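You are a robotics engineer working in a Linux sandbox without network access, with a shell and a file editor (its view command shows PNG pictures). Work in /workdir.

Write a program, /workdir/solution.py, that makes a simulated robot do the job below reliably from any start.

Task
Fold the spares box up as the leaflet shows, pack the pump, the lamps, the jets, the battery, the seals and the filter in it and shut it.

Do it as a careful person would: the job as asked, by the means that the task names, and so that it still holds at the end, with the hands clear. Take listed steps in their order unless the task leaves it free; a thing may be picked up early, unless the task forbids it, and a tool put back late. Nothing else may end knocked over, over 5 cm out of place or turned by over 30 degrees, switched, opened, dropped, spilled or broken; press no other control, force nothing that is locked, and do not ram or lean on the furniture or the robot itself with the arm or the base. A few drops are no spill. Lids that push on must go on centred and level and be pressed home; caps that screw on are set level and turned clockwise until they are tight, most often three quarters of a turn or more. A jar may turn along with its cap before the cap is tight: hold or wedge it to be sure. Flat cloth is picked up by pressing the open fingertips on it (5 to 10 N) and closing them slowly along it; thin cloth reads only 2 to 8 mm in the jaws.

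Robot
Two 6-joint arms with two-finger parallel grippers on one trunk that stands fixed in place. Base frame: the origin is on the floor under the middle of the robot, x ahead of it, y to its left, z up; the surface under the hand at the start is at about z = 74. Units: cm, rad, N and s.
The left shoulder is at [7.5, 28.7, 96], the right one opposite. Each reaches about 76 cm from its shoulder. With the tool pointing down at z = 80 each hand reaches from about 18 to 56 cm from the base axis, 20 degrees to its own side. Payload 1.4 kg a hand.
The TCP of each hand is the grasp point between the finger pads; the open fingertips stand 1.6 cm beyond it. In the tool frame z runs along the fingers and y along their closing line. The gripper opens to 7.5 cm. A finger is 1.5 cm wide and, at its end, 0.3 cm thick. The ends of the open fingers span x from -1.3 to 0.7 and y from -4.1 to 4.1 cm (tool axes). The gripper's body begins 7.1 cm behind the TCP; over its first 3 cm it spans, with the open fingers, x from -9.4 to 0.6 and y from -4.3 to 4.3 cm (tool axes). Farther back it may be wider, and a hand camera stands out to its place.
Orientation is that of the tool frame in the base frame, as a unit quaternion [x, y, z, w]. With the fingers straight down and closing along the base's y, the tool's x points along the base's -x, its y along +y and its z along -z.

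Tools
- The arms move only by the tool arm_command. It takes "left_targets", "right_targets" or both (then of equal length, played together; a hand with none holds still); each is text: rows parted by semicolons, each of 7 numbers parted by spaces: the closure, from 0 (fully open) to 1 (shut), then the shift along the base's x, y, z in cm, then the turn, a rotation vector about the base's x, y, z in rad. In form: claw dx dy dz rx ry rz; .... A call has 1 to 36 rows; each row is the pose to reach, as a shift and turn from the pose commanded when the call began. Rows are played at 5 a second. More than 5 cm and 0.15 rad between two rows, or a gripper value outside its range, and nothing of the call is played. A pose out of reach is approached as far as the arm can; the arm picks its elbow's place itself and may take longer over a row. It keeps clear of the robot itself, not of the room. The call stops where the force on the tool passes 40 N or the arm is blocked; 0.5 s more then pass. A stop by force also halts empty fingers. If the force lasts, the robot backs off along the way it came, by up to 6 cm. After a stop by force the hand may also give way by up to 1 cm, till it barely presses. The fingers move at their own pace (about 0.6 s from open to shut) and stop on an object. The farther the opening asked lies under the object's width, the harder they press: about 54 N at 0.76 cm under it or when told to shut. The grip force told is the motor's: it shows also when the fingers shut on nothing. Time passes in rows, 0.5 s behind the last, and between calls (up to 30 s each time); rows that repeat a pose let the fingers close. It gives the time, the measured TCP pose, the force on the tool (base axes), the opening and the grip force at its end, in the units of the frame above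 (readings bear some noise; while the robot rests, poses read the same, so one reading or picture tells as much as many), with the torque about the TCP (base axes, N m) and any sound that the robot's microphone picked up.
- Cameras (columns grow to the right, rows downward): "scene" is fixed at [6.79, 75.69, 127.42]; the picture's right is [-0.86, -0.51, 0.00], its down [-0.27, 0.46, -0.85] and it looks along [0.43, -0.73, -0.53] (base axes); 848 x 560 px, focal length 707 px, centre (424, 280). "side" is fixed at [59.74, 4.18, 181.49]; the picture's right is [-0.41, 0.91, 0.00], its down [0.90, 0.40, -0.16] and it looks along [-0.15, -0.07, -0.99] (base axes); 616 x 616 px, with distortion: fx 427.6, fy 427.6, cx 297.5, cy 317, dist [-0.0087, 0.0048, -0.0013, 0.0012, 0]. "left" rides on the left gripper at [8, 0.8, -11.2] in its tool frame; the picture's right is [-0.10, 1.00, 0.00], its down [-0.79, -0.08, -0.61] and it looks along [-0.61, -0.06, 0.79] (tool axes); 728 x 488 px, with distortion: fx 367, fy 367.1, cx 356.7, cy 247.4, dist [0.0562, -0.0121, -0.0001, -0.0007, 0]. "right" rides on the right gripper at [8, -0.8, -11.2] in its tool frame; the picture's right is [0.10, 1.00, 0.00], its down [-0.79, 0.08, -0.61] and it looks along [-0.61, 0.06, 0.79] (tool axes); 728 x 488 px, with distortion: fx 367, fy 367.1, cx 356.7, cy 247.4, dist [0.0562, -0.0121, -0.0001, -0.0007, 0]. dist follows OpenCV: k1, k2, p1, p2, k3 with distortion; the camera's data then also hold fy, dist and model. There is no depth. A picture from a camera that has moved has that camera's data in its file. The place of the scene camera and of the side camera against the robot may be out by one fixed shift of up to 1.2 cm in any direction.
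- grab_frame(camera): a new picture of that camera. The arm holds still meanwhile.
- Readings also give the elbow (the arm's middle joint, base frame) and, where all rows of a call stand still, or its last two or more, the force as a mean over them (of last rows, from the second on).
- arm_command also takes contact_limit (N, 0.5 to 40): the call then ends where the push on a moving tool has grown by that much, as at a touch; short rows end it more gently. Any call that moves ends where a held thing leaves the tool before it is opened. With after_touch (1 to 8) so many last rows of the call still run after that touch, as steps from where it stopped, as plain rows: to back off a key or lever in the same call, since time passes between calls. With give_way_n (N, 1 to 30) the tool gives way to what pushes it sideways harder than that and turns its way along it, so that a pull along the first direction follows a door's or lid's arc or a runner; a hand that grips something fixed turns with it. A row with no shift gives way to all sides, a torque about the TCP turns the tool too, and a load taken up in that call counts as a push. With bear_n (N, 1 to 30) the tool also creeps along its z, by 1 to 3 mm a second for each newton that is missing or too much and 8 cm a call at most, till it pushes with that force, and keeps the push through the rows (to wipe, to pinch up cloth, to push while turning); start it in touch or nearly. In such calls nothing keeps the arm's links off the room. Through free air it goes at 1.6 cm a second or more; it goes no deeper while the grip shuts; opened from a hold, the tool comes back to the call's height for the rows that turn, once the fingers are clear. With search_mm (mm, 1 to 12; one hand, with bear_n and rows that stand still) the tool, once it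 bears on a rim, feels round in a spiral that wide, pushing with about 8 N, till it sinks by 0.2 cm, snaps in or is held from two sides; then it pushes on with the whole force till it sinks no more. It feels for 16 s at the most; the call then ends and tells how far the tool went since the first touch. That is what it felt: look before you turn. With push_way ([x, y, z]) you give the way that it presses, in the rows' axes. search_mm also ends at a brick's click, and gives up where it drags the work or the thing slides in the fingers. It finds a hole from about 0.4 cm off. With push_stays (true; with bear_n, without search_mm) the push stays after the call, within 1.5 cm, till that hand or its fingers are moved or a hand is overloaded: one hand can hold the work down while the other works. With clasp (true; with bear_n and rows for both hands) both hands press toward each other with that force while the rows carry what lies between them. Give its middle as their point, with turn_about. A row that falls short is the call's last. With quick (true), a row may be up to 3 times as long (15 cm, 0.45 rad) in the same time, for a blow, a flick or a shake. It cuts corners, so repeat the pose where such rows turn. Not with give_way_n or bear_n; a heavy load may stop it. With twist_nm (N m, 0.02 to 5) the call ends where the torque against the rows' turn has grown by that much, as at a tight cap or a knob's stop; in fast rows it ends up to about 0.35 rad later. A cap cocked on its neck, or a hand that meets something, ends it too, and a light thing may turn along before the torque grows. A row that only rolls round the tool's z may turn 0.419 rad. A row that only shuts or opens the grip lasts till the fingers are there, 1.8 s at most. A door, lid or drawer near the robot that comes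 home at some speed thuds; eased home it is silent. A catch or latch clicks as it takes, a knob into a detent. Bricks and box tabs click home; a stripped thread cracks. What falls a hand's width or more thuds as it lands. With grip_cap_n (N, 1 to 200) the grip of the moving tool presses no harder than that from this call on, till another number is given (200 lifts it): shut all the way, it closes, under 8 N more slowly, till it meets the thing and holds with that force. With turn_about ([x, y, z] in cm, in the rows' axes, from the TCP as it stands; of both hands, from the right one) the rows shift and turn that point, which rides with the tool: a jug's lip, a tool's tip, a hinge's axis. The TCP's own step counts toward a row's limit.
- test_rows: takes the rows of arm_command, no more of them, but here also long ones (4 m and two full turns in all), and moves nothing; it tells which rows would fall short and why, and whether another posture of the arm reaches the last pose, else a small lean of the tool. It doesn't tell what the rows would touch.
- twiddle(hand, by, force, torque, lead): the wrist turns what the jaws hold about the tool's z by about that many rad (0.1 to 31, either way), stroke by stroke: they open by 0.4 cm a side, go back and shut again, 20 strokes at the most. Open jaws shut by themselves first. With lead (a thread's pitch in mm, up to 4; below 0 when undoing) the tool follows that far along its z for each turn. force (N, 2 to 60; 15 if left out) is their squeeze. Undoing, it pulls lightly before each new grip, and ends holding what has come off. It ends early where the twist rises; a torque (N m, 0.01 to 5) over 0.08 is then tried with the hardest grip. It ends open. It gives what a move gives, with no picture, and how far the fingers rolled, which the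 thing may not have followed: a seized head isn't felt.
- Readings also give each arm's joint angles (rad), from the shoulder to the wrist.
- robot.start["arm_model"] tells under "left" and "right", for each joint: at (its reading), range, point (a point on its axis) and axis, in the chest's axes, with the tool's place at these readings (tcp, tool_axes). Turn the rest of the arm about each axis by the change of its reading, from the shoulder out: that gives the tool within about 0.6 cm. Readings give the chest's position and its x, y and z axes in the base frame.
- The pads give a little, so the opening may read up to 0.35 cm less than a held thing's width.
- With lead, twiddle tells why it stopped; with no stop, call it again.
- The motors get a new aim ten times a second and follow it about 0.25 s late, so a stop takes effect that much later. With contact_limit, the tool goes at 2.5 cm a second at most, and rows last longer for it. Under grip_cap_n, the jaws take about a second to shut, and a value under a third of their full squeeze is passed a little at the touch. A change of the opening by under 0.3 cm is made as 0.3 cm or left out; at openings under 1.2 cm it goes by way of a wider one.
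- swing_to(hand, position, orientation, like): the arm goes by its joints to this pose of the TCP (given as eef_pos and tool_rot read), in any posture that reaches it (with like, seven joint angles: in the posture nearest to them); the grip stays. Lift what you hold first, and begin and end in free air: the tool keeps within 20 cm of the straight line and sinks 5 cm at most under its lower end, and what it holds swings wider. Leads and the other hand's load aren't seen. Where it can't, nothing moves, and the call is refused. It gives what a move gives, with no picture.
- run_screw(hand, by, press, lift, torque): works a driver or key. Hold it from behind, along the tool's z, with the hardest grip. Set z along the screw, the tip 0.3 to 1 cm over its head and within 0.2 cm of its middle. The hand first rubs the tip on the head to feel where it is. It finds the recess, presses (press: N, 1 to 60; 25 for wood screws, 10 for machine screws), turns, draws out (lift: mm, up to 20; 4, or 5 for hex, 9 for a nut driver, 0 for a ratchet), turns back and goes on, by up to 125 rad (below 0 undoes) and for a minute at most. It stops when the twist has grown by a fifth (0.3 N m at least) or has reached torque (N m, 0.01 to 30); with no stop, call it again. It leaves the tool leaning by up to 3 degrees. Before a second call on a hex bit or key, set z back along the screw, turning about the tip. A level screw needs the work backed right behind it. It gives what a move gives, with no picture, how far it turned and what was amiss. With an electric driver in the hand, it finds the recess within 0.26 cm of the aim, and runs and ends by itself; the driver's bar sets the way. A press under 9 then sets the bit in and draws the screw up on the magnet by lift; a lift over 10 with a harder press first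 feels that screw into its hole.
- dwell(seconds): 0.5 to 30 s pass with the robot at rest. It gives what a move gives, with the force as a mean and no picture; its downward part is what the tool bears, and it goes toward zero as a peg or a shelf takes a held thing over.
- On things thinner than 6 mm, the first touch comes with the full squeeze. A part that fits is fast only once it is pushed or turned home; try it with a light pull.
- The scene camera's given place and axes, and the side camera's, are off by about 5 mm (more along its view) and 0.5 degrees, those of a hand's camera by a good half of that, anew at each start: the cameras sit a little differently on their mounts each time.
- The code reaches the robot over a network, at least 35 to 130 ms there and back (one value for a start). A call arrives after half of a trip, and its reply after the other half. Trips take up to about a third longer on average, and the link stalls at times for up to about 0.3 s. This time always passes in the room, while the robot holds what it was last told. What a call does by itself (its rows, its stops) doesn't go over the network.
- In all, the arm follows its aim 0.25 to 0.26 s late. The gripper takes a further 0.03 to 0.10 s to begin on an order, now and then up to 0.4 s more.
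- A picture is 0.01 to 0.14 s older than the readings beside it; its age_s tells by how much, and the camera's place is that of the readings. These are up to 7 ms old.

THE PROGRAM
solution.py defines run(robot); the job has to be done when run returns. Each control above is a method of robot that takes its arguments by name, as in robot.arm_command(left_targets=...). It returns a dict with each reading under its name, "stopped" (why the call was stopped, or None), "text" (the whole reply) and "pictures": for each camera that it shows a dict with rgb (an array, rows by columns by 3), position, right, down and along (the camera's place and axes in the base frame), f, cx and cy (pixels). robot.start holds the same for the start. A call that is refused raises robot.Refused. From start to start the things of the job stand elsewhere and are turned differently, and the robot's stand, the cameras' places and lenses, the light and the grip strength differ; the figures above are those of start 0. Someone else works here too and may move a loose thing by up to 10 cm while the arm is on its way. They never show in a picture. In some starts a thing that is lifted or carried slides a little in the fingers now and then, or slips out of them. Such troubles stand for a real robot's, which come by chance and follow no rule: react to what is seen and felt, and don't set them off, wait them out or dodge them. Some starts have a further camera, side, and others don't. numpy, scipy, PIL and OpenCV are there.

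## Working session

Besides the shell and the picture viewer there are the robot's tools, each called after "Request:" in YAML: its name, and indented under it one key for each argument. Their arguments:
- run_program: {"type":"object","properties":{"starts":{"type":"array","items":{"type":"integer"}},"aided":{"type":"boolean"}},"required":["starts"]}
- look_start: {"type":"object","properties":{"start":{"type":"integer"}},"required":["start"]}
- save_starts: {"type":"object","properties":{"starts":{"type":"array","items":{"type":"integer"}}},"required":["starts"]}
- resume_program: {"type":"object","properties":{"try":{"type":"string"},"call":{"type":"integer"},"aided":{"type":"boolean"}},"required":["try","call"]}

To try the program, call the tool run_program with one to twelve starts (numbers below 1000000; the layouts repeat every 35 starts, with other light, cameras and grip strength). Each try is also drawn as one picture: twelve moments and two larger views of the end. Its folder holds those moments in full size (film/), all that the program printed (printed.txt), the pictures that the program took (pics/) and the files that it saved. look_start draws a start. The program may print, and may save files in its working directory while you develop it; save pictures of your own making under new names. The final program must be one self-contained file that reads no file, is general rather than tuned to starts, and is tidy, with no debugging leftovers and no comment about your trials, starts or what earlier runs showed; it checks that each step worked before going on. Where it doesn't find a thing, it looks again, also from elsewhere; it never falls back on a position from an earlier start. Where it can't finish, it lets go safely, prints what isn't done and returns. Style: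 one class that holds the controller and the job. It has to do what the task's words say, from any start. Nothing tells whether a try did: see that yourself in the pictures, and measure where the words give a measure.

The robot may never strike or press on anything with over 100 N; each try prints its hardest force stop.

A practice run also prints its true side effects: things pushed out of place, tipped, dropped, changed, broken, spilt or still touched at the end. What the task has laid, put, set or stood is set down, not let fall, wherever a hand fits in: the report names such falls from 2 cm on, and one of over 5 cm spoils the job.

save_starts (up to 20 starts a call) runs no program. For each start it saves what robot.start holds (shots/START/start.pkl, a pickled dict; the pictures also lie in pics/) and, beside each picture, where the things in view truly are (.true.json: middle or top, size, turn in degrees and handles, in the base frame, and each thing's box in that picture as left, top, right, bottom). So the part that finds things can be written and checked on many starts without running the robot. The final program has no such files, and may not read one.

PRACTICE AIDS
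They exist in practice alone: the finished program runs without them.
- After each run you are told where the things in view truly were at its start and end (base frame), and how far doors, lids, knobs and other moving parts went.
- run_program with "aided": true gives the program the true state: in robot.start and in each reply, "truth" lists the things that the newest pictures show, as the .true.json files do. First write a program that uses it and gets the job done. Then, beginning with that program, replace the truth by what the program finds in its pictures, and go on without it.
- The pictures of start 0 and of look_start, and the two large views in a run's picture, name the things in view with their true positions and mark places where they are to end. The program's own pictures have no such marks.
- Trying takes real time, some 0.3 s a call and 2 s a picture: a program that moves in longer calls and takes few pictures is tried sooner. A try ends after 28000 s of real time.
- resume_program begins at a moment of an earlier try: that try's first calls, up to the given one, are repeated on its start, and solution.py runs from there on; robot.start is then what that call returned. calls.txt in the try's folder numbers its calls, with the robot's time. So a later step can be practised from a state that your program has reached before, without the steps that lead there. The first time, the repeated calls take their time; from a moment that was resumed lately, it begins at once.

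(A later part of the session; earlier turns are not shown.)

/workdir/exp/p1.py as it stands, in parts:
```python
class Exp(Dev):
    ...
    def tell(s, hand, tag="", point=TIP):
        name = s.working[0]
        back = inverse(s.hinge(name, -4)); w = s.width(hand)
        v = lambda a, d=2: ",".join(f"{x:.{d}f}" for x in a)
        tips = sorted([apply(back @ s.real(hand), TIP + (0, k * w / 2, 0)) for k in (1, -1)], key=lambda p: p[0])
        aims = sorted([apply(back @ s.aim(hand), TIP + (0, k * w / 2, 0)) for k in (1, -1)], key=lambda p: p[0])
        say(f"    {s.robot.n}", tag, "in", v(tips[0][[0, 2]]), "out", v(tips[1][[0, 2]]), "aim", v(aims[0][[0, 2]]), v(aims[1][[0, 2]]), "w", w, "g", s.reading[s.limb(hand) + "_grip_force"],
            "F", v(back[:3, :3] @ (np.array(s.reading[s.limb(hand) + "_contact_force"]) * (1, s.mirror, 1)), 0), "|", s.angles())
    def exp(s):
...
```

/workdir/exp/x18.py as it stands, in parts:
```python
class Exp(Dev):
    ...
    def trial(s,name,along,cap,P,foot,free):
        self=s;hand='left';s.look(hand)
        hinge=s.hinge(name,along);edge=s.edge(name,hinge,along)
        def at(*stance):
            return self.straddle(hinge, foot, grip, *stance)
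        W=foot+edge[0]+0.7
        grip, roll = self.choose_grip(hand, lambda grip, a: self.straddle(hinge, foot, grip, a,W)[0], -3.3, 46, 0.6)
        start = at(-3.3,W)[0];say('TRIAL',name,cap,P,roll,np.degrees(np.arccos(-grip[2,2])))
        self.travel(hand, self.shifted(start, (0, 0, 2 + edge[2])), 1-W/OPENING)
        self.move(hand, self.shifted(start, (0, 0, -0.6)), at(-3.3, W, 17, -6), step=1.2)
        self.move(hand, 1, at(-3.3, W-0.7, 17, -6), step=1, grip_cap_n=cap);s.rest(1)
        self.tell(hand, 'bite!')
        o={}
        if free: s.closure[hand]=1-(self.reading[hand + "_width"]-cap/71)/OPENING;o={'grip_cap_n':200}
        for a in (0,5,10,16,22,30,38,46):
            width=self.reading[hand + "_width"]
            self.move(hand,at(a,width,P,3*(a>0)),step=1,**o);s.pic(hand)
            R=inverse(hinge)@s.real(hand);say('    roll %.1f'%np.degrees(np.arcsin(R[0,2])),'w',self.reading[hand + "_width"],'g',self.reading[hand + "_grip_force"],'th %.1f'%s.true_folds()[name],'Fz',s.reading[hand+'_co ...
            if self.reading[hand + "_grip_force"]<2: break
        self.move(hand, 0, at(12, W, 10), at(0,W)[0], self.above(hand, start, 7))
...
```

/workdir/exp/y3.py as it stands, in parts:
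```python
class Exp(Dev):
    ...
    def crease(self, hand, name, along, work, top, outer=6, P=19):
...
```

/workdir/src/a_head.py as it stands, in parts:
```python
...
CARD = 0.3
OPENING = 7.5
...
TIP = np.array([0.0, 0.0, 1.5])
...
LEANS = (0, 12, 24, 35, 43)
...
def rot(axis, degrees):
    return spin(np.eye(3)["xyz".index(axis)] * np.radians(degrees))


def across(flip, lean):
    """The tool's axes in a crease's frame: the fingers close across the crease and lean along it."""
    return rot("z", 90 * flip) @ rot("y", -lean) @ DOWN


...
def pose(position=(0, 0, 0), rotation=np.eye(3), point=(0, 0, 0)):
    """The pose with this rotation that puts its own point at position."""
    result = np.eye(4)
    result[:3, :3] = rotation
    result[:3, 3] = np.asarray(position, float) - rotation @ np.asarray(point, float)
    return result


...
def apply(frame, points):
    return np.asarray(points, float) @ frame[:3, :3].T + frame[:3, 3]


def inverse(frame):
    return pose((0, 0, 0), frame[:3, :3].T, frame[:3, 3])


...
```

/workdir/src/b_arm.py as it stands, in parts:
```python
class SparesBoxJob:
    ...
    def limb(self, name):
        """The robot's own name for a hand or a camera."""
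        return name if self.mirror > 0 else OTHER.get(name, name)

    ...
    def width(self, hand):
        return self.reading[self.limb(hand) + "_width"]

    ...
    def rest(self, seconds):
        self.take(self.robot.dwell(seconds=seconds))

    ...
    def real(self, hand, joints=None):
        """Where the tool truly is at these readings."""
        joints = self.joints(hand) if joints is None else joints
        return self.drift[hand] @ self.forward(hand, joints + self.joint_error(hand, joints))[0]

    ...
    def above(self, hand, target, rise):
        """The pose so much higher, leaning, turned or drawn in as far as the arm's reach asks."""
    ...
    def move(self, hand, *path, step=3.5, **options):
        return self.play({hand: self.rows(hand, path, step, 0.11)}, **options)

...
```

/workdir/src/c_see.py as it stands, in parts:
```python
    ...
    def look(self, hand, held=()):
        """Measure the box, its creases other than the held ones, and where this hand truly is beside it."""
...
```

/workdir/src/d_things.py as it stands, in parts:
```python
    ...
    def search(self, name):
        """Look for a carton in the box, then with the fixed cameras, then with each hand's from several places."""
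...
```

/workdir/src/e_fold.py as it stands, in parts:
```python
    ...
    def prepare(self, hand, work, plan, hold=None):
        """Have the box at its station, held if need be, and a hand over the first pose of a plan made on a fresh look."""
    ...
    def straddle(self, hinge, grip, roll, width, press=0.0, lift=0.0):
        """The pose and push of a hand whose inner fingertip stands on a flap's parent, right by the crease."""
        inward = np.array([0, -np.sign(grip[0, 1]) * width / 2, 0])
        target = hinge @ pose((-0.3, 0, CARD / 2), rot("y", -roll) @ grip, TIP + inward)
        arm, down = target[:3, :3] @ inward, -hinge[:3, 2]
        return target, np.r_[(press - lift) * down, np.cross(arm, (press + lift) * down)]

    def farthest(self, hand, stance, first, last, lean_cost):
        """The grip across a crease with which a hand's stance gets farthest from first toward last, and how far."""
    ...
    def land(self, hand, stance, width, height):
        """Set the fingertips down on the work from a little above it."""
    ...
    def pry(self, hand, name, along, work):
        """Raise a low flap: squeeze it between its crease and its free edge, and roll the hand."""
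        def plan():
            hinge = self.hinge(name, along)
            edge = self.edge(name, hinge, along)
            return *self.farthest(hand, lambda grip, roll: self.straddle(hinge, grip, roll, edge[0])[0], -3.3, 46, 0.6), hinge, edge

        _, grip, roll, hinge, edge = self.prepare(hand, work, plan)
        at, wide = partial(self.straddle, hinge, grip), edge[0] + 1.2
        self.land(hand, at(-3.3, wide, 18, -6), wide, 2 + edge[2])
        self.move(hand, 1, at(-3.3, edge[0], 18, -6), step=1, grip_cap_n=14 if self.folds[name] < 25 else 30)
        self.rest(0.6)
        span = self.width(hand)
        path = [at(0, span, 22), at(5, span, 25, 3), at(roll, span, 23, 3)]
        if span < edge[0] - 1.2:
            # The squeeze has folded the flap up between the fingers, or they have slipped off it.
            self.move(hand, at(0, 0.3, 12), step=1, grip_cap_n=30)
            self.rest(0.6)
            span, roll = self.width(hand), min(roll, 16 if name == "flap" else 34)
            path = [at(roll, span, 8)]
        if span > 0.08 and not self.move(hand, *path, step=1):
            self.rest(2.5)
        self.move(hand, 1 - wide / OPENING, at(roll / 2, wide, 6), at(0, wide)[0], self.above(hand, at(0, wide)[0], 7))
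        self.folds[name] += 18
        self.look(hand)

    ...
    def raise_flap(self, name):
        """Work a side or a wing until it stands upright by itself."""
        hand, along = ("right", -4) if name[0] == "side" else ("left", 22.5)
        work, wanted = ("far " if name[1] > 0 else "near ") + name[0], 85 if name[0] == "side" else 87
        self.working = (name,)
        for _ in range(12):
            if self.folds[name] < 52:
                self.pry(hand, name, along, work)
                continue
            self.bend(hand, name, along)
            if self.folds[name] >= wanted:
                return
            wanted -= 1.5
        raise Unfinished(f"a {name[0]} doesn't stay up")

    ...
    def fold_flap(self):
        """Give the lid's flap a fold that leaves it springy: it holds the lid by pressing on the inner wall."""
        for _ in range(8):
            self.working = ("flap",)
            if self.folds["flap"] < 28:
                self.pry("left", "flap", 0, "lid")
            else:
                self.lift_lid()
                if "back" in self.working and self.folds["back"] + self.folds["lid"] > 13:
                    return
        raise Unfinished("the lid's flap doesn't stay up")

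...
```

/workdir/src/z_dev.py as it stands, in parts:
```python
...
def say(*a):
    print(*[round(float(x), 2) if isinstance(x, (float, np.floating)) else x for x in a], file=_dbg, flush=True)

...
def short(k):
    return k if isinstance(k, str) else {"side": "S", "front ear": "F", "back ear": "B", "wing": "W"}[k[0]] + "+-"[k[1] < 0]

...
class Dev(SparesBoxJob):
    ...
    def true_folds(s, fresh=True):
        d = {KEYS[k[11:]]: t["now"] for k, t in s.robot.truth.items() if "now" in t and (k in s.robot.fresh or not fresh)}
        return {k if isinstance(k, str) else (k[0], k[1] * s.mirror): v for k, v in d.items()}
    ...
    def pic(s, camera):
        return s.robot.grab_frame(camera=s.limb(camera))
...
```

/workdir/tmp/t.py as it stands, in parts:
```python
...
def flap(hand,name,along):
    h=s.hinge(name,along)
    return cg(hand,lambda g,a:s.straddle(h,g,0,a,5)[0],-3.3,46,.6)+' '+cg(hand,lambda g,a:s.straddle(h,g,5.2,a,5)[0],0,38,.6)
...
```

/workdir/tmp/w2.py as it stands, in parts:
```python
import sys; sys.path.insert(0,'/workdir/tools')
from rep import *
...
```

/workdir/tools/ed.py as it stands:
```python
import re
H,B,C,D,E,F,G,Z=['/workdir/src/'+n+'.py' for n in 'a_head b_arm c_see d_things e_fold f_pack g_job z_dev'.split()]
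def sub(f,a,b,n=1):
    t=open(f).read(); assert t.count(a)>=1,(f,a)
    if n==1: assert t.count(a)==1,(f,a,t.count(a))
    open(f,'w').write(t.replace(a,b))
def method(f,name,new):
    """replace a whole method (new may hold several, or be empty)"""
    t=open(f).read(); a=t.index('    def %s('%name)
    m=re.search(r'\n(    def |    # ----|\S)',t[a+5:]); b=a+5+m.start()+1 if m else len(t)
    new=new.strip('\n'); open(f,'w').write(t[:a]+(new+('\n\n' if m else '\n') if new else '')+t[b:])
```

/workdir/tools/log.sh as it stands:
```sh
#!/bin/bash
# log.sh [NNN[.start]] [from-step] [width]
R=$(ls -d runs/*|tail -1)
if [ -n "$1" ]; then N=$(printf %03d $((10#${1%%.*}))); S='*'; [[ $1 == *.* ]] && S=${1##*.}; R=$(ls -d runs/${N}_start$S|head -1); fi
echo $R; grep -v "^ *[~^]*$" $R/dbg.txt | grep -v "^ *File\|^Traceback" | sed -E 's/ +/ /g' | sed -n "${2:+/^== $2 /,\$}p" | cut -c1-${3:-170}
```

```bash
cd /workdir; cat > tmp/p2.py <<'E'
import re,glob
for R in sorted(glob.glob('/workdir/runs/*_start*')):
    n=int(R.split('/')[-1][:3])
    if n<96 or n>110: continue
    txt=open(R+'/dbg.txt').read()
    m=re.search(r'table \[ *([\d.]+)',txt)
    if not m: continue
    seq={};cur=None;xs={}
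    for l in txt.split('\n'):
        m2=re.search(r't=\d+ (pry|bend|lift_lid) ?\w* ?(\S+)?',l)
        if m2:
            if m2.group(1)=='pry':
                cur=m2.group(2); seq.setdefault(cur,[]).append(None)
            else: cur=None
        elif cur and ' look ' in l:
            m3=re.search(re.escape(cur)+r'=(-?\d+)(?:\((-?\d+)\))?',l)
            if m3: seq[cur][-1]=int(m3.group(2) or m3.group(1)); xs.setdefault(cur,[]).append(float(re.search(r'\(([\d.]+),',l).group(1)))
    print(R.split('/')[-1][:12].ljust(12),'T',m.group(1),*[f"{k}:{','.join(str(x) for x in v)}"+(f"[{xs[k][-1]-15.45-float(m.group(1)):.1f}]" if k=='S-' else '') for k,v in seq.items()])
E
python3 tmp/p2.py
```

```text
096_start0   T 27.3 S+:5,23,39,67 S-:12,28,64[-2.5] W+:5,28,67 W-:9,29,65 flap:24,40
096_start11  T 16.9 S+:5,24,47,65 S-:23,38,66[8.6] W+:10,28,69 W-:23,37,65 flap:23,38
096_start13  T 26.5 S-:8,24,37,63[-1.8] S+:3,4,23,38,66 W-:10,30,64 W+:23,38,65 flap:24,41
096_start20  T 32.9 S+:3,25,42,65 S-:25,66[-2.6] W+:3,29,67 W-:21,36,65 flap:23,40
096_start22  T 32.9 S+:7,26,74 S-:18,37,66[-3.1] W+:23,26,46,66 W-:22,40,67 flap:23,39
096_start3   T 27.7 S+:3,22,37,65 S-:6,27,65[-2.4] W+:9,16,33,67 W-:22,38,66 flap:8,29
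096_start4   T 27.7 S+:22,41,66 S-:20,39,66[-2.6] W+:24,47,67 W-:23,40,69 flap:23,40
096_start8   T 21.3 S+:0,4,22,40,14,12,22,51,16,14,14,14
098_start11  T 16.9 S+:3,25,48,66 S-:20,36,69[6.8] W+:7,24,44,66 W-:23,37,67 flap:22,38
098_start13  T 26.9 S-:20,38,64[-1.7] S+:5,24,39,65 W-:23,41,65 W+:6,8,27,41,66 flap:24,41
098_start15  T 15.7 S+:0,3,22,35,66 S-:13,28,59[8.6] W+:7,24,50,66 W-:4,24,42,62 flap:22,39
098_start21  T 32.9
098_start26  T 32.9 S+:21,37,57 S-:21,39,72[-2.3] W+:9,29,67 W-:22,39,65 flap:23,40
098_start31  T 22.5 S-:0,None[1.6]
098_start34  T 32.1 S+:6,26,44,67 S-:18,34,65[-2.3] W+:24,39,67 W-:23,41,63 flap:23,38
098_start8   T 21.3 S+:0,0,21,36,65 S-:11,18,31,61[5.8] W+:9,26,9,28,69 W-:0,0,0,23,32,67 flap:23,39
102_start14  T 28.1 S+:23,39,66 S-:9,25,38,65[-2.3] W+:8,28,49,68 W-:23,39,72 flap:23,37
102_start15  T 15.7 S+:3,22,35,66 S-:19,30,63[10.4] W+:5,5,26,50,67 W-:22,40,64 flap:8,27,61
102_start2   T 22.5 S+:20,36,66 S-:18,32,63[3.6] W+:6,6,9,25,75 W-:7,28,64 flap:23,40
102_start21  T 32.5 S+:6,24,40,66 S-:17,32,71[-2.2] W+:7,27,67 W-:22,39,64 flap:23,40
102_start31  T 22.5 S-:12,26,60[1.8] S+:23,40,67 W-:23,39,64 W+:24,34,66 flap:23,38
102_start32  T 32.1 S+:0,0,0,2,4,18,37,67 S-:17,32,66[-3.6] W+:0,0,22,45,66 W-:5,28,63 flap:1,24,39
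102_start5   T 27.3 S+:3,24,40,66 S-:6,23,37,64[-1.9] W+:6,27,64 W-:24,41,63 flap:24,40
102_start6   T 28.1 S+:0,4,9,25,39,65 S-:20,39,67[-2.7] W+:24,42,67 W-:6,28,63 flap:23,38
102_start7   T 21.7 S+:20,36,66 S-:16,30,63[2.6] W+:23,40,68 W-:24,40,64 flap:23,41
102_start9   T 26.5 S+:1,5,26,41,66 S-:6,13,31,68[-1.8] W+:8,27,64 W-:0,10,27,64 flap:24,40
110_start12  T 23.3 S-:0,0,0,0,0,0,0,0,0,0,0,0,0,0,0,0,0,0,0,0,19,30,61[-0.8] S+:4,24,40,67 W-:24,41,66 W+:17,37,68 flap:24,41
110_start17  T 27.7 S+:4,26,66 S-:6,24,38,65[-2.4] W+:8,29,67 W-:23,39,65 flap:24,42
110_start18  T 26.5 S+:0
110_start19  T 20.9 S+:0,0,0,0,1,2,2,2,21,36,66 S-:15,26,38,63[5.1] W+:6,28,75 W-:24,42,67 flap:23,39
110_start23  T 23.3
110_start24  T 17.7 S+:23,39,67 S-:12,26,38,64[8.2] W+:9,28,50,68 W-:0,24,40,65 flap:23,41
110_start25  T 22.9 S+:5,26,64 S-:20,33,66[2.1] W+:20,40,67 W-:24,40,64 flap:23,40
110_start27  T 22.5 S+:1,1,2,22,39,65 S-:22,38,64[1.9] W+:7,28,67 W-:23,37,65 flap:24,41
110_start28  T 27.7 S+:4,24,42,67 S-:0,7,25,66[-2.8] W+:24,40,67 W-:24,41,65 flap:24,41
110_start29  T 17.7 S+:3,23,40,67 S-:19,32,64[8.0] W+:24,38,67 W-:23,40,66 flap:22,40
110_start30  T 22.1 S+:4,23,39,67 S-:22,37,64[2.4] W+:19,35,66 W-:8,26,43,65 flap:12,30
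110_start33  T 22.1 S-:18,33,65[2.2] S+:3,4,4,24,42,67 W-:24,40,66 W+:5,7,25,43,67 flap:23,74
```

```bash
cd /workdir; ls runs/111_start19/pics | tail -22 | tr '\n' ' '; python3 - <<'E'
import cv2,glob,numpy as np
F=sorted(glob.glob('/workdir/runs/111_start19/pics/*_right.png'),key=lambda f:int(f.split('/')[-1].split('_')[0]))
print(len(F))
F=F[-13:]
print([f.split('/')[-1] for f in F])
ims=[cv2.resize(cv2.imread(F[k])[130:330,200:520],None,fx=2,fy=2,interpolation=cv2.INTER_CUBIC) for k in (2,3,8,9)]
cv2.imwrite('/workdir/tmp/m.png',np.vstack([np.hstack(ims[:2]),np.hstack(ims[2:])]))
E
```

```text
136_right.json 136_right.png 140_right.json 140_right.png 142_right.json 142_right.png 143_scene.json 143_scene.png 149_right.json 149_right.png 151_right.json 151_right.png 154_right.json 154_right.png 157_right.json 157_right.png 161_right.json 161_right.png 162_right.json 162_right.png 163_scene.json 163_scene.png 13
['124_right.png', '128_right.png', '130_right.png', '132_right.png', '136_right.png', '140_right.png', '142_right.png', '149_right.png', '151_right.png', '154_right.png', '157_right.png', '161_right.png', '162_right.png']
```

View /workdir/tmp/m.png

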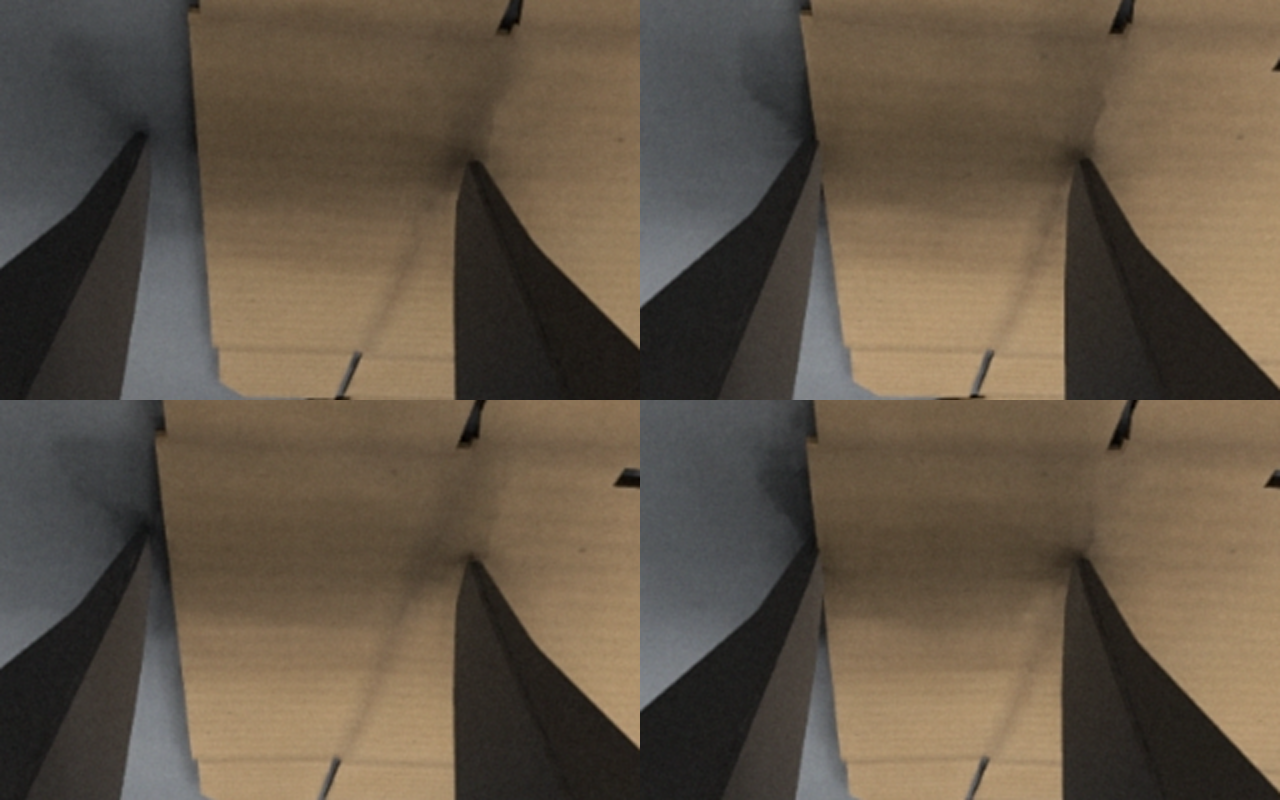

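```bash
cd /workdir; python3 - <<'E'
import sys; sys.path.insert(0,'/workdir/tools')
from ed import *
sub(E,"""        if span > 0.08 and not self.move(hand, *path, step=1):""","""        if span > 0.08 and not self.move(hand, *path, step=self.PACE if self.folds[name] < 10 else 1):""")
E
cat > exp/p2.py <<'E'
class Exp(Dev):
    PACE = 2.2
    def exp(s):
        for name, hand, along in ((("side", 1), "right", -4), (("wing", 1), "left", 22.5), ("flap", "left", -2.5), (("wing", -1), "left", 22.5), (("side", -1), "right", -4)):
            s.working = (name,)
            try:
                s.pry(hand, name, along, None)
            except Unfinished as e:
                say("skip", e)
E
python3 tools/build.py exp/p2.py 110.19:@101; grep -n "look r" runs/102_start32/dbg.txt | head -5;  grep -n "look r" runs/110_start27/dbg.txt | head -5; grep -n "look r" runs/102_start6/dbg.txt | head -5
```

```text
resume runs/110_start19 call 101
2162 lines
13:  69 look r (48.3,13.9,34) sh 0.97,0.97/196 dr -0.1,-0.3,-0.4 err -0.6,-0.3,0.4 S+=-1 
14:  79 look r (39.9,-0.5,-7) sh 0.99,0.88/315 dr -0.4,-0.1,-0.2 err -0.7,-0.1,0.2 S+=0(0) 
15:  82 look r (39.9,-0.5,-7) sh 0.89,0.86/343 dr -0.9,-0.3,-0.3 err -0.7,-0.1,0.3 S+=1(0) 
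16:  95 look r (39.8,-0.5,-7) sh 0.89,0.86/338 dr -0.9,-0.3,-0.4 err -0.6,-0.1,0.0 S+=1(0) 
18:  107 look r (39.1,-0.4,-9) sh 0.88,0.86/331 dr -0.8,-0.3,-0.3 err -0.6,-0.1,0.4 S+=0(0) 
18:  89 look r (40.0,-14.8,-13) sh 0.99,0.85/231 dr 0.2,0.1,0.1 err -0.5,-0.2,0.0 S+=0 cpu 39.5
19:  99 look r (39.8,0.3,-5) sh 1.00,0.86/275 dr -0.0,0.0,-0.0 err -0.3,-0.2,-0.4 S+=0(0) 
20:  102 look r (39.8,0.4,-5) sh 0.99,0.88/328 dr -0.3,0.1,0.0 err -0.3,-0.1,-0.4 S+=1(0) 
21:  113 look r (39.9,0.3,-5) sh 0.99,0.88/319 dr -0.3,0.1,0.0 err -0.3,-0.2,-0.2 S+=1(1) 
23:  123 look r (40.2,0.2,-5) sh 0.99,0.88/322 dr -0.3,0.1,-0.0 err -0.3,-0.1,0.3 S+=2(1) 
15:  77 look r (45.8,-1.2,34) sh 1.00,0.98/324 dr -0.2,-0.3,-0.1 err -0.0,1.2,1.1 S+=0 
16:  88 look r (40.8,0.5,-13) sh 1.00,0.91/345 dr 0.1,0.2,0.0 err -0.1,1.1,0.2 S+=-1(0) 
18:  92 look r (40.8,0.6,-13) sh 0.98,0.91/255 dr -0.1,0.3,-0.0 err -0.1,1.2,0.2 S+=-0 
19:  103 look r (38.3,0.1,-3) sh 0.99,0.91/376 dr 0.1,0.1,0.1 err -0.0,1.1,0.6 S+=-1(0) 
20:  106 look r (38.3,0.1,-3) sh 0.97,0.90/348 dr 0.2,0.1,0.5 err -0.0,1.1,0.6 S+=-1(0) 
```

Request:
resume_program:
  try: "runs/110_start19"
  call: 101
  aided: true

```text
start 19: the program ran to its end; ended at 258 s after 75 calls; force stops 0; side effects: none; picture: runs/113_start19/film.png
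truly, at the start (base frame, cm): spares box middle [42.6, -10.4, 74.1], turned -16.0 degrees; pump middle [72.3, 32.6, 75.0], turned -159.0 degrees; spares box inside top [42.6, -10.2, 74.3], turned -16.0 degrees; lamps middle [29.0, 15.9, 74.8], turned -52.0 degrees; jets middle [40.4, 43.3, 74.9], turned -116.0 degrees; battery middle [53.9, -40.6, 75.0], turned 31.0 degrees; seals middle [28.5, -33.2, 74.8], turned 132.0 degrees; filter middle [52.6, -33.2, 75.0], turned -109.0 degrees; spares box inner wall middle [37.9, -26.4, 74.1], turned to -0.0 degrees (shut 90.0, open 0.0); spares box wall top middle [38.7, -23.6, 74.1], turned to -0.0 degrees (shut 90.0, open 0.0); spares box lid flap middle [51.3, 19.4, 74.1], turned to 0.0 degrees (shut 90.0, open 0.0); spares box left lid wing middle [37.4, 13.5, 74.1], turned to 0.0 degrees (shut 90.0, open 0.0); spares box front wall middle [39.5, -20.8, 74.1], turned to -0.0 degrees (shut 90.0, open 0.0); spares box left front ear middle [27.3, -17.1, 74.1], turned to -0.0 degrees (shut 90.0, open 0.0); spares box right front ear middle [51.8, -24.3, 74.1], turned to -0.0 degrees (shut 90.0, open 0.0)
truly, at the end (base frame, cm): spares box middle [41.6, 0.8, 74.1], turned -3.0 degrees; pump middle [72.3, 32.6, 75.0], turned -159.0 degrees; spares box inside top [41.6, 1.0, 74.3], turned -3.0 degrees; lamps middle [29.1, 43.5, 74.8], turned 32.0 degrees; jets middle [40.4, 43.3, 74.9], turned -116.0 degrees; battery middle [53.9, -40.6, 75.0], turned 31.0 degrees; seals middle [31.3, -39.1, 74.8], turned 158.0 degrees; filter middle [44.7, -41.7, 75.0], turned 162.0 degrees; spares box left side middle [29.0, 1.4, 75.0], turned to 18.7 degrees (shut 90.0, open 0.0); spares box left front ear middle [28.5, -9.4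, 75.0], turned to 0.1 degrees (shut 90.0, open 0.0); spares box left back ear middle [29.5, 12.1, 75.0], turned to 0.3 degrees (shut 90.0, open 0.0); spares box front wall middle [41.2, -10.0, 74.2], turned to 0.3 degrees (shut 90.0, open 0.0); spares box wall top middle [41.0, -13.0, 74.2], turned to -0.0 degrees (shut 90.0, open 0.0); spares box inner wall middle [40.9, -15.9, 74.2], turned to 0.0 degrees (shut 90.0, open 0.0); spares box back wall middle [42.1, 11.6, 74.2], turned to 0.1 degrees (shut 90.0, open 0.0); spares box left lid wing middle [30.9, 22.8, 74.6], turned to 13.5 degrees (shut 90.0, open 0.0)
truly, parts that move: spares box inner wall turns from 90 (shut) to 0 (open) degrees: -0 at the start, -0 to -0 on the way, 0 at the end; spares box wall top turns from 90 (shut) to 0 (open) degrees: -0 at the start, -0 to -0 on the way, -0 at the end; spares box lid flap turns from 90 (shut) to 0 (open) degrees: 0 at the start, 0 to 9.6 on the way, 9.6 at the end; spares box left lid wing turns from 90 (shut) to 0 (open) degrees: 0 at the start, 0 to 13.5 on the way, 13.5 at the end; spares box front wall turns from 90 (shut) to 0 (open) degrees: -0 at the start, -0 to 0.3 on the way, 0.3 at the end; spares box left front ear turns from 90 (shut) to 0 (open) degrees: -0 at the start, -0 to 0.1 on the way, 0.1 at the end; spares box right front ear turns from 90 (shut) to 0 (open) degrees: -0 at the start, -0 to -0 on the way, 0 at the end; spares box right side turns from 90 (shut) to 0 (open) degrees: 0 at the start, 0 to 3 on the way, 3 at the end
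```

```bash
cd /workdir; tools/log.sh | cut -c1-120
```

```text
runs/113_start19
 101 t=0 pry right S+
 102 look r (39.5,0.9,-3) sh 0.99,0.92/330 dr -0.4,-0.2,-0.1 err -1.8,-0.1,-0.4 S+=-0(0) 
 115 look r (39.9,0.7,-3) sh 0.99,0.91/320 dr -0.4,-0.2,-0.1 err -1.8,-0.1,0.3 S+=3(3) 
 118 t=162 pry left W+
 120 look l (39.9,0.6,-3) sh 0.96,0.87/230 dr -0.0,0.3,0.1 err -1.8,-0.2,0.3 W+=0(0) 
 131 look l (39.9,0.5,-3) sh 0.98,0.87/223 dr -0.0,0.3,0.0 err -1.8,-0.3,-0.8 W+=21(21) 
 133 t=189 pry left flap
 134 look l (39.8,0.6,-3) sh 0.99,0.87/213 dr 0.2,-0.1,0.2 err -1.9,-0.2,-0.7 flap=-1(0) 
 144 look l (39.9,0.7,-3) sh 0.99,0.86/204 dr 0.2,-0.1,0.2 err -1.8,-0.2,-0.6 flap=8(10) 
 146 t=210 pry left W-
 147 look l (39.9,0.6,-3) sh 0.98,0.97/214 dr 0.1,-0.1,0.1 err -1.8,-0.3,-0.7 W-=-0(0) 
 160 look l (39.8,0.6,-3) sh 0.97,0.98/206 dr 0.1,-0.1,0.1 err -1.8,-0.2,-0.6 W-=12(14) 
 162 t=233 pry right S-
 164 look r (39.8,0.6,-3) sh 0.91,0.86/267 dr 0.1,-0.1,0.1 err -1.8,-0.2,-0.6 S-=1(0) 
 174 look r (39.8,0.6,-3) sh 0.96,0.88/253 dr 0.1,0.0,0.1 err -1.8,-0.2,0.2 S-=15(19) 
```

```bash
cd /workdir; cat > exp/p3.py <<'E'
class Exp(Dev):
    def show(s, hand, name, along, tag):
        s.pic(hand)
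        back = inverse(s.hinge(name, along)); w = s.width(hand)
        v = lambda a, d=2: ",".join(f"{x:.{d}f}" for x in a)
        tips = sorted([apply(back @ s.real(hand), TIP + (0, k * max(w, .1) / 2, 0)) for k in (1, -1)], key=lambda p: p[0])
        d = tips[1] - tips[0]
        say(f"  {s.robot.t:.1f}", tag, "in", v(tips[0][[0, 2]]), "roll %.1f" % np.degrees(np.arctan2(d[2], d[0])), "w", w, "g", s.reading[s.limb(hand) + "_grip_force"],
            "F", v(back[:3, :3] @ (np.array(s.reading[s.limb(hand) + "_contact_force"]) * (1, s.mirror, 1)), 0), "| true %.1f" % s.true_folds(False).get(name, -99))
    def slow(s, hand, name, along, cap, low, first):
        s.working = (name,)
        say(short(name), cap, low)
        def plan():
            hinge = s.hinge(name, along)
            edge = s.edge(name, hinge, along)
            return *s.farthest(hand, lambda grip, roll: s.straddle(hinge, grip, roll, edge[0])[0], -3.3, 46, 0.6), hinge, edge
        _, grip, roll, hinge, edge = s.prepare(hand, None, plan)
        at, wide = partial(s.straddle, hinge, grip), edge[0] + 1.2
        s.land(hand, at(-3.3, wide, 18, low), wide, 2 + edge[2])
        s.show(hand, name, along, "land")
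        s.move(hand, 1, at(-3.3, edge[0], 18, low), step=1, grip_cap_n=cap)
        s.rest(0.6)
        s.show(hand, name, along, "shut")
        span = s.width(hand)
        for r in first:
            s.move(hand, at(r, span, 24, 3 * (r > 2)), step=1); s.show(hand, name, along, r)
            if s.width(hand) < 3: break
            s.rest(1); s.show(hand, name, along, "wait")
        s.move(hand, 1 - wide / OPENING, at(5, wide, 6), at(0, wide)[0], s.above(hand, at(0, wide)[0], 7))
        s.look(hand)
    def exp(s):
        s.slow("right", ("side", 1), -4, 14, -6, (0, 3, 6, 10, 15, 22))
        s.slow("left", ("wing", 1), 22.5, 14, -6, (0, 3, 6, 10, 15, 22))
        s.slow("right", ("side", -1), -4, 14, -6, (0, 3, 6, 10, 15, 22))
E
python3 tools/build.py exp/p3.py 110.19:@101
```

```text
resume runs/110_start19 call 101
2187 lines
```

Request:
resume_program:
  try: "runs/110_start19"
  call: 101
  aided: true

```text
start 19: the program ran to its end; ended at 244 s after 117 calls; force stops 0; side effects: none; picture: runs/114_start19/film.png
truly, at the start (base frame, cm): spares box middle [42.6, -10.4, 74.1], turned -16.0 degrees; pump middle [72.3, 32.6, 75.0], turned -159.0 degrees; spares box inside top [42.6, -10.2, 74.3], turned -16.0 degrees; lamps middle [29.0, 15.9, 74.8], turned -52.0 degrees; jets middle [40.4, 43.3, 74.9], turned -116.0 degrees; battery middle [53.9, -40.6, 75.0], turned 31.0 degrees; seals middle [28.5, -33.2, 74.8], turned 132.0 degrees; filter middle [52.6, -33.2, 75.0], turned -109.0 degrees; spares box inner wall middle [37.9, -26.4, 74.1], turned to -0.0 degrees (shut 90.0, open 0.0); spares box wall top middle [38.7, -23.6, 74.1], turned to -0.0 degrees (shut 90.0, open 0.0); spares box lid flap middle [51.3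, 19.4, 74.1], turned to 0.0 degrees (shut 90.0, open 0.0); spares box left lid wing middle [37.4, 13.5, 74.1], turned to 0.0 degrees (shut 90.0, open 0.0); spares box front wall middle [39.5, -20.8, 74.1], turned to -0.0 degrees (shut 90.0, open 0.0); spares box left front ear middle [27.3, -17.1, 74.1], turned to -0.0 degrees (shut 90.0, open 0.0); spares box right front ear middle [51.8, -24.3, 74.1], turned to -0.0 degrees (shut 90.0, open 0.0)
truly, at the end (base frame, cm): spares box middle [41.4, 0.6, 74.1], turned -2.0 degrees; pump middle [72.3, 32.6, 75.0], turned -159.0 degrees; spares box inside top [41.4, 0.8, 74.3], turned -2.0 degrees; lamps middle [29.1, 43.5, 74.8], turned 32.0 degrees; jets middle [40.4, 43.3, 74.9], turned -116.0 degrees; battery middle [53.9, -40.6, 75.0], turned 31.0 degrees; seals middle [31.3, -39.1, 74.8], turned 158.0 degrees; filter middle [44.7, -41.7, 75.0], turned 162.0 degrees; spares box left side middle [28.6, 1.0, 74.2], turned to 0.0 degrees (shut 90.0, open 0.0); spares box left front ear middle [28.2, -9.7, 74.2], turned to 0.1 degrees (shut 90.0, open 0.0); spares box left back ear middle [29.0, 11.8, 74.2], turned to 0.2 degrees (shut 90.0, open 0.0); spares box front wall middle [41.0, -10.2, 74.2], turned to 0.1 degrees (shut 90.0, open 0.0); spares box wall top middle [40.9, -13.2, 74.2], turned to 0.0 degrees (shut 90.0, open 0.0); spares box inner wall middle [40.8, -16.2, 74.2], turned to 0.0 degrees (shut 90.0, open 0.0); spares box back wall middle [41.8, 11.4, 74.2], turned to 0.0 degrees (shut 90.0, open 0.0); spares box left lid wing middle [30.4, 22.4, 74.2], turned to 0.1 degrees (shut 90.0, open 0.0)
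truly, parts that move: spares box inner wall turns from 90 (shut) to 0 (open) degrees: -0 at the start, -0 to -0 on the way, 0 at the end; spares box wall top turns from 90 (shut) to 0 (open) degrees: -0 at the start, -0 to -0 on the way, 0 at the end; spares box lid flap turns from 90 (shut) to 0 (open) degrees: 0 at the start, 0 to 0.2 on the way, 0.2 at the end; spares box left lid wing turns from 90 (shut) to 0 (open) degrees: 0 at the start, 0 to 0.1 on the way, 0.1 at the end; spares box front wall turns from 90 (shut) to 0 (open) degrees: -0 at the start, -0 to 0.1 on the way, 0.1 at the end; spares box left front ear turns from 90 (shut) to 0 (open) degrees: -0 at the start, -0 to 0.1 on the way, 0.1 at the end; spares box right front ear turns from 90 (shut) to 0 (open) degrees: -0 at the start, -0 to -0 on the way, 0 at the end; spares box right side turns from 90 (shut) to 0 (open) degrees: 0 at the start, 0 to 16.2 on the way, 1.5 at the end
```

```bash
cd /workdir; tools/log.sh | cut -c1-120
```

```text
runs/114_start19
S+ 14 -6
 102 look r (39.5,0.9,-3) sh 0.99,0.92/330 dr -0.4,-0.2,-0.1 err -1.8,-0.1,-0.4 S+=-0(0) 
 146.6 land in -0.20,-0.05 roll -2.8 w 6.47 g 0.1 F -3,-0,15 | true 0.0
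 149.0 shut in -0.10,-0.04 roll -2.9 w 5.18 g 9.4 F 2,1,16 | true 0.0
 150.4 0 in -0.21,-0.04 roll -0.2 w 5.18 g 9.7 F 2,1,16 | true 2.6
 152.0 wait in -0.25,-0.04 roll -0.3 w 5.18 g 9.3 F 1,1,16 | true 2.6
 153.2 3 in -0.36,-0.06 roll 2.5 w 5.14 g 9.0 F 2,2,15 | true 5.5
 154.8 wait in -0.30,0.01 roll 2.7 w 5.14 g 9.2 F 1,0,16 | true 5.5
 156.1 6 in -0.33,-0.02 roll 5.6 w 5.14 g 8.8 F 2,0,16 | true 8.5
 157.7 wait in -0.30,-0.01 roll 5.7 w 5.08 g 12.3 F 3,-0,16 | true 8.7
 158.9 10 in -0.35,0.02 roll 9.5 w 5.0 g 8.7 F 1,1,17 | true 12.3
 160.5 wait in -0.41,0.01 roll 9.4 w 5.0 g 9.0 F 2,0,15 | true 12.3
 161.9 15 in -0.45,0.12 roll 13.9 w 5.0 g 9.9 F 1,1,14 | true 16.2
 163.6 wait in -0.53,0.01 roll 13.7 w 5.0 g 8.9 F 2,1,13 | true 16.2
 165.1 22 in -0.24,0.13 roll 20.3 w 3.46 g 0.1 F 0,1,12 | true 0.5
 166.7 wait in 0.38,0.12 roll 19.7 w 0.73 g 0.0 F -0,-0,11 | true 0.8
 139 look r (40.0,0.5,-2) sh 0.99,0.90/320 dr -0.4,-0.1,-0.1 err -1.8,-0.1,0.0 S+=1(1) 
W+ 14 -6
 144 look l (40.0,0.4,-2) sh 0.98,0.87/231 dr -0.1,0.3,0.1 err -1.8,-0.2,-0.1 W+=0(0) 
 187.6 land in -0.13,-0.23 roll -3.4 w 5.56 g 0.0 F 2,-1,21 | true 0.1
 189.9 shut in 0.05,-0.13 roll -3.0 w 4.13 g 12.4 F 2,-1,21 | true 0.4
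 191.1 0 in -0.19,-0.15 roll 0.3 w 4.13 g 11.9 F 2,0,21 | true 3.8
 192.7 wait in -0.12,-0.11 roll 0.4 w 4.13 g 12.0 F 2,-0,20 | true 3.8
 193.9 3 in -0.09,-0.03 roll 3.2 w 4.13 g 11.7 F 1,0,20 | true 6.5
 195.6 wait in -0.09,-0.03 roll 3.2 w 4.13 g 11.6 F 2,0,20 | true 6.5
 196.6 6 in -0.28,-0.09 roll 5.5 w 4.13 g 11.4 F 3,0,19 | true 9.2
 198.3 wait in -0.20,-0.04 roll 5.7 w 4.13 g 11.1 F 2,1,20 | true 9.2
 199.6 10 in -0.34,0.00 roll 9.7 w 4.13 g 11.0 F 1,0,17 | true 13.4
 201.2 wait in -0.28,0.09 roll 9.8 w 4.09 g 9.1 F 2,-0,17 | true 13.3
 202.4 15 in -0.33,0.09 roll 14.5 w 4.09 g 8.4 F 2,-0,18 | true 17.9
 204.0 wait in -0.34,0.12 roll 14.4 w 4.09 g 8.3 F 2,0,17 | true 17.9
 205.5 22 in -0.37,0.24 roll 21.4 w 4.09 g 8.7 F 2,0,15 | true 24.7
 207.1 wait in -0.40,0.20 roll 21.4 w 4.09 g 8.5 F 1,0,15 | true 24.8
 181 look l (40.0,0.3,-2) sh 1.00,0.87/229 dr -0.1,0.3,0.1 err -1.8,-0.3,-0.0 W+=6(6) 
S- 14 -6
 186 look r (40.0,0.4,-2) sh 0.91,0.86/271 dr 0.1,-0.1,0.1 err -1.8,-0.2,0.1 S-=-0(0) 
 226.0 land in 0.19,-0.30 roll -1.5 w 6.54 g 0.1 F -4,-2,22 | true 0.1
 228.4 shut in 0.36,-0.22 roll -2.1 w 5.28 g 10.8 F 0,-2,22 | true 0.2
 229.6 0 in 0.29,-0.20 roll 0.4 w 5.28 g 9.3 F 0,-2,22 | true 2.7
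 231.2 wait in 0.29,-0.20 roll 0.4 w 5.28 g 10.1 F 2,-2,22 | true 2.7
 232.4 3 in 0.26,-0.13 roll 3.5 w 5.25 g 8.8 F 0,-0,18 | true 5.8
 234.1 wait in 0.23,-0.14 roll 3.4 w 5.25 g 8.8 F 0,-1,19 | true 5.8
 234.9 6 in 0.19,-0.15 roll 6.2 w 5.25 g 8.6 F 1,0,19 | true 8.7
 236.5 wait in 0.19,-0.15 roll 6.2 w 5.25 g 8.1 F 1,-2,19 | true 8.7
 238.3 10 in 0.68,-0.07 roll 10.0 w 3.33 g 0.1 F -2,-1,18 | true 0.0
 239.9 wait in 0.87,-0.04 roll 8.2 w 0.88 g 0.8 F -4,-3,18 | true 0.0
 240.9 15 in 0.83,-0.00 roll 12.1 w 0.0 g 44.3 F -3,-1,17 | true 0.1
 216 look r (39.6,0.4,-2) sh 0.97,0.89/263 dr 0.1,0.1,0.1 err -1.8,-0.2,-0.3 S-=2(0) 
```

```bash
cd /workdir; python3 - <<'E'
t=open('exp/p3.py').read()
t=t[:t.index('    def exp(s):')]+'''    def exp(s):
        s.slow("right", ("side", 1), -4, 21, -6, (0, 6, 13, 22, 35))
        s.slow("left", ("wing", 1), 22.5, 21, -6, (0, 6, 13, 22, 35))
        s.slow("right", ("side", -1), -4, 21, -6, (0, 6, 13, 22, 35))
'''
t=t.replace('''            s.rest(1); s.show(hand, name, along, "wait")\n''','').replace('''        s.show(hand, name, along, "land")\n''','''        say("lean", [l for l in LEANS for f in (1,-1) if np.allclose(across(f,l),grip)], roll)\n''')
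open('exp/p3.py','w').write(t)
E
python3 tools/build.py exp/p3.py 110.19:@101
```

```text
resume runs/110_start19 call 101
2186 lines
```

Request:
resume_program:
  try: "runs/110_start19"
  call: 101
  aided: true

```text
start 19: the program ran to its end; ended at 215 s after 67 calls; force stops 0; side effects: none; picture: runs/115_start19/film.png
truly, at the start (base frame, cm): spares box middle [42.6, -10.4, 74.1], turned -16.0 degrees; pump middle [72.3, 32.6, 75.0], turned -159.0 degrees; spares box inside top [42.6, -10.2, 74.3], turned -16.0 degrees; lamps middle [29.0, 15.9, 74.8], turned -52.0 degrees; jets middle [40.4, 43.3, 74.9], turned -116.0 degrees; battery middle [53.9, -40.6, 75.0], turned 31.0 degrees; seals middle [28.5, -33.2, 74.8], turned 132.0 degrees; filter middle [52.6, -33.2, 75.0], turned -109.0 degrees; spares box inner wall middle [37.9, -26.4, 74.1], turned to -0.0 degrees (shut 90.0, open 0.0); spares box wall top middle [38.7, -23.6, 74.1], turned to -0.0 degrees (shut 90.0, open 0.0); spares box lid flap middle [51.3, 19.4, 74.1], turned to 0.0 degrees (shut 90.0, open 0.0); spares box left lid wing middle [37.4, 13.5, 74.1], turned to 0.0 degrees (shut 90.0, open 0.0); spares box front wall middle [39.5, -20.8, 74.1], turned to -0.0 degrees (shut 90.0, open 0.0); spares box left front ear middle [27.3, -17.1, 74.1], turned to -0.0 degrees (shut 90.0, open 0.0); spares box right front ear middle [51.8, -24.3, 74.1], turned to -0.0 degrees (shut 90.0, open 0.0)
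truly, at the end (base frame, cm): spares box middle [41.2, 1.0, 74.1], turned -3.0 degrees; pump middle [72.3, 32.6, 75.0], turned -159.0 degrees; spares box inside top [41.2, 1.2, 74.3], turned -3.0 degrees; lamps middle [29.1, 43.5, 74.8], turned 32.0 degrees; jets middle [40.4, 43.3, 74.9], turned -116.0 degrees; battery middle [53.9, -40.6, 75.0], turned 31.0 degrees; seals middle [31.3, -39.1, 74.8], turned 158.0 degrees; filter middle [44.7, -41.7, 75.0], turned 162.0 degrees; spares box left side middle [28.4, 1.7, 74.7], turned to 11.2 degrees (shut 90.0, open 0.0); spares box left front ear middle [27.8, -9.0, 74.7], turned to 0.1 degrees (shut 90.0, open 0.0); spares box left back ear middle [29.1, 12.5, 74.7], turned to 0.3 degrees (shut 90.0, open 0.0); spares box front wall middle [40.5, -9.8, 74.2], turned to 0.0 degrees (shut 90.0, open 0.0); spares box wall top middle [40.3, -12.8, 74.2], turned to -0.0 degrees (shut 90.0, open 0.0); spares box inner wall middle [40.1, -15.7, 74.2], turned to 0.0 degrees (shut 90.0, open 0.0); spares box back wall middle [41.8, 11.8, 74.2], turned to 0.0 degrees (shut 90.0, open 0.0); spares box left lid wing middle [30.7, 23.1, 74.2], turned to 0.1 degrees (shut 90.0, open 0.0)
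truly, parts that move: spares box inner wall turns from 90 (shut) to 0 (open) degrees: -0 at the start, -0 to -0 on the way, 0 at the end; spares box wall top turns from 90 (shut) to 0 (open) degrees: -0 at the start, -0 to -0 on the way, -0 at the end; spares box lid flap turns from 90 (shut) to 0 (open) degrees: 0 at the start, 0 to 0.2 on the way, 0.2 at the end; spares box left lid wing turns from 90 (shut) to 0 (open) degrees: 0 at the start, 0 to 0.1 on the way, 0.1 at the end; spares box front wall turns from 90 (shut) to 0 (open) degrees: -0 at the start, -0 to 0.1 on the way, 0 at the end; spares box left front ear turns from 90 (shut) to 0 (open) degrees: -0 at the start, -0 to 0.1 on the way, 0.1 at the end; spares box right front ear turns from 90 (shut) to 0 (open) degrees: -0 at the start, -0 to 0.1 on the way, 0.1 at the end; spares box right side turns from 90 (shut) to 0 (open) degrees: 0 at the start, 0 to 5 on the way, 0 at the end
```

```bash
cd /workdir; tools/log.sh | cut -c1-120
```

```text
runs/115_start19
S+ 21 -6
 102 look r (39.5,0.9,-3) sh 0.99,0.92/330 dr -0.4,-0.2,-0.1 err -1.8,-0.1,-0.4 S+=-0(0) 
lean [24] 46.0
 150.9 shut in 0.92,-0.15 roll -1.9 w 4.06 g 14.8 F 4,2,17 | true 1.5
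 152.7 0 in 0.86,-0.11 roll 2.1 w 3.85 g 17.3 F 4,1,16 | true 5.0
 154.1 6 in 1.00,-0.11 roll 7.1 w 2.48 g 0.0 F 3,1,13 | true -0.0
 118 look r (39.5,0.9,-3) sh 0.99,0.91/320 dr -0.4,-0.2,-0.1 err -1.7,-0.1,-0.4 S+=-0(0) 
W+ 21 -6
 122 look l (39.5,0.8,-3) sh 1.00,0.89/231 dr -0.1,0.3,0.1 err -1.7,-0.2,-0.5 W+=0(0) 
lean [0] 46.0
 173.5 shut in -0.37,-0.26 roll -3.3 w 4.44 g 17.3 F 3,-0,22 | true 0.3
 175.2 0 in -0.23,-0.11 roll -0.1 w 4.41 g 17.1 F 2,0,21 | true 3.2
 177.2 6 in -0.27,-0.09 roll 5.9 w 4.3 g 16.9 F 3,0,20 | true 9.4
 178.5 13 in -0.40,0.07 roll 12.5 w 4.23 g 17.1 F 1,1,18 | true 16.3
 180.5 22 in -0.40,0.15 roll 21.2 w 4.17 g 17.3 F 1,1,16 | true 24.8
 182.8 35 in -0.48,0.24 roll 34.1 w 4.13 g 16.8 F -0,1,14 | true 37.7
 141 look l (39.5,0.8,-4) sh 0.98,0.89/224 dr -0.0,0.3,0.0 err -1.8,-0.2,-0.6 W+=14(14) 
S- 21 -6
 145 look r (39.5,0.8,-3) sh 0.88,0.86/265 dr 0.1,-0.1,0.2 err -1.8,-0.2,-0.5 S-=1(0) 
lean [0] 44.0
 203.5 shut in 0.34,-0.14 roll -2.2 w 5.14 g 17.4 F 1,-1,22 | true 0.1
 205.4 0 in 0.42,-0.19 roll 1.0 w 5.08 g 17.5 F 2,-2,23 | true 3.0
 206.7 6 in 0.38,-0.05 roll 6.4 w 4.97 g 16.8 F 1,-1,20 | true 8.6
 208.2 13 in 0.28,-0.02 roll 13.5 w 4.97 g 17.4 F 2,-1,19 | true 15.7
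 210.0 22 in 0.13,-0.03 roll 22.0 w 4.97 g 17.1 F 1,-3,20 | true 24.3
 211.4 35 in -0.04,0.01 roll 34.5 w 4.83 g 17.1 F 2,0,20 | true 37.3
 166 look r (39.3,0.8,-4) sh 0.99,0.90/261 dr 0.2,-0.0,0.1 err -1.9,-0.2,-0.7 S-=11(11) 
```

```bash
cd /workdir; python3 - <<'E'
import sys; sys.path.insert(0,'/workdir/tools')
from ed import *
method(E,'straddle','''    def straddle(self, hinge, grip, roll, width, press=0.0, lift=0.0, shove=0.0):
        """The pose and push of a hand whose inner fingertip stands on a flap's parent, right by the crease.

        That fingertip presses, while the outer one lifts and shoves toward it."""
        inward = np.array([0, -np.sign(grip[0, 1]), 0])
        target = hinge @ pose((-0.3, 0, CARD / 2), rot("y", -roll) @ grip, TIP + inward * width / 2)
        inward, down = target[:3, :3] @ inward, -hinge[:3, 2]
        return target, np.r_[(press - lift) * down + shove * inward, np.cross(inward * width / 2, (press + lift) * down)]
''')
method(E,'pry','''    def pry(self, hand, name, along, work, attempt):
        """Raise a low flap: squeeze it between its crease and its free edge, and roll the hand."""
        def plan():
            hinge = self.hinge(name, along)
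            edge = self.edge(name, hinge, along)
            return *self.farthest(hand, lambda grip, roll: self.straddle(hinge, grip, roll, edge[0])[0], -3.3, 46, 0.6), hinge, edge

        _, grip, roll, hinge, edge = self.prepare(hand, work, plan)
        at, wide = partial(self.straddle, hinge, grip), edge[0] + 1.2
        # At the table's brink the outer fingertip may not dip, or it catches on the table instead of the flap.
        brink = -1 < apply(hinge, edge)[0] - self.table[0] < 2.2
        dip, lift = (-1.5, 0) if brink and attempt % 2 == 0 else (-3.3, -6)
        # A flat flap is lifted by friction alone: squeezed too little it slips, and too much, the inner fingertip does.
        squeeze, shove = ((17, 20, 14)[attempt % 3], 5) if self.folds[name] < 8 else (14 if self.folds[name] < 25 else 30, 0)
        self.land(hand, at(dip, wide, 18, lift), wide, 2 + edge[2])
        self.move(hand, 1, at(dip, edge[0], 18, lift, shove), step=1, grip_cap_n=squeeze)
        self.rest(0.6)
        span = self.width(hand)
        path = [at(0, span, 22, 0, shove), at(5, span, 25, 3, shove), at(roll, span, 23, 3)]
        if span < edge[0] - 1.2:
            # The squeeze has folded the flap up between the fingers, or they have slipped off it.
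            self.move(hand, at(0, 0.3, 12), step=1, grip_cap_n=30)
            self.rest(0.6)
            span, roll = self.width(hand), min(roll, 16 if name == "flap" else 34)
            path = [at(roll, span, 8)]
        if span > 0.08 and not self.move(hand, *path, step=1):
            self.rest(2.5)
        self.move(hand, 1 - wide / OPENING, at(roll / 2, wide, 6), at(0, wide)[0], self.above(hand, at(0, wide)[0], 7))
        self.folds[name] += 18
        self.look(hand)
''')
sub(E,"""        for _ in range(12):
            if self.folds[name] < 52:
                self.pry(hand, name, along, work)""","""        for attempt in range(12):
            if self.folds[name] < 52:
                self.pry(hand, name, along, work, attempt)""")
sub(E,"""        for _ in range(8):
            self.working = ("flap",)
            if self.folds["flap"] < 28:
                self.pry("left", "flap", 0, "lid")""","""        for attempt in range(8):
            self.working = ("flap",)
            if self.folds["flap"] < 28:
                self.pry("left", "flap", -2.5, "lid", attempt)""")
E
sed -i 's/s.pry(hand, name, along, None)/s.pry(hand, name, along, None, 0)/' exp/p2.py
python3 tools/build.py exp/p2.py 110.19:@101
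```

```text
resume runs/110_start19 call 101
2169 lines
```

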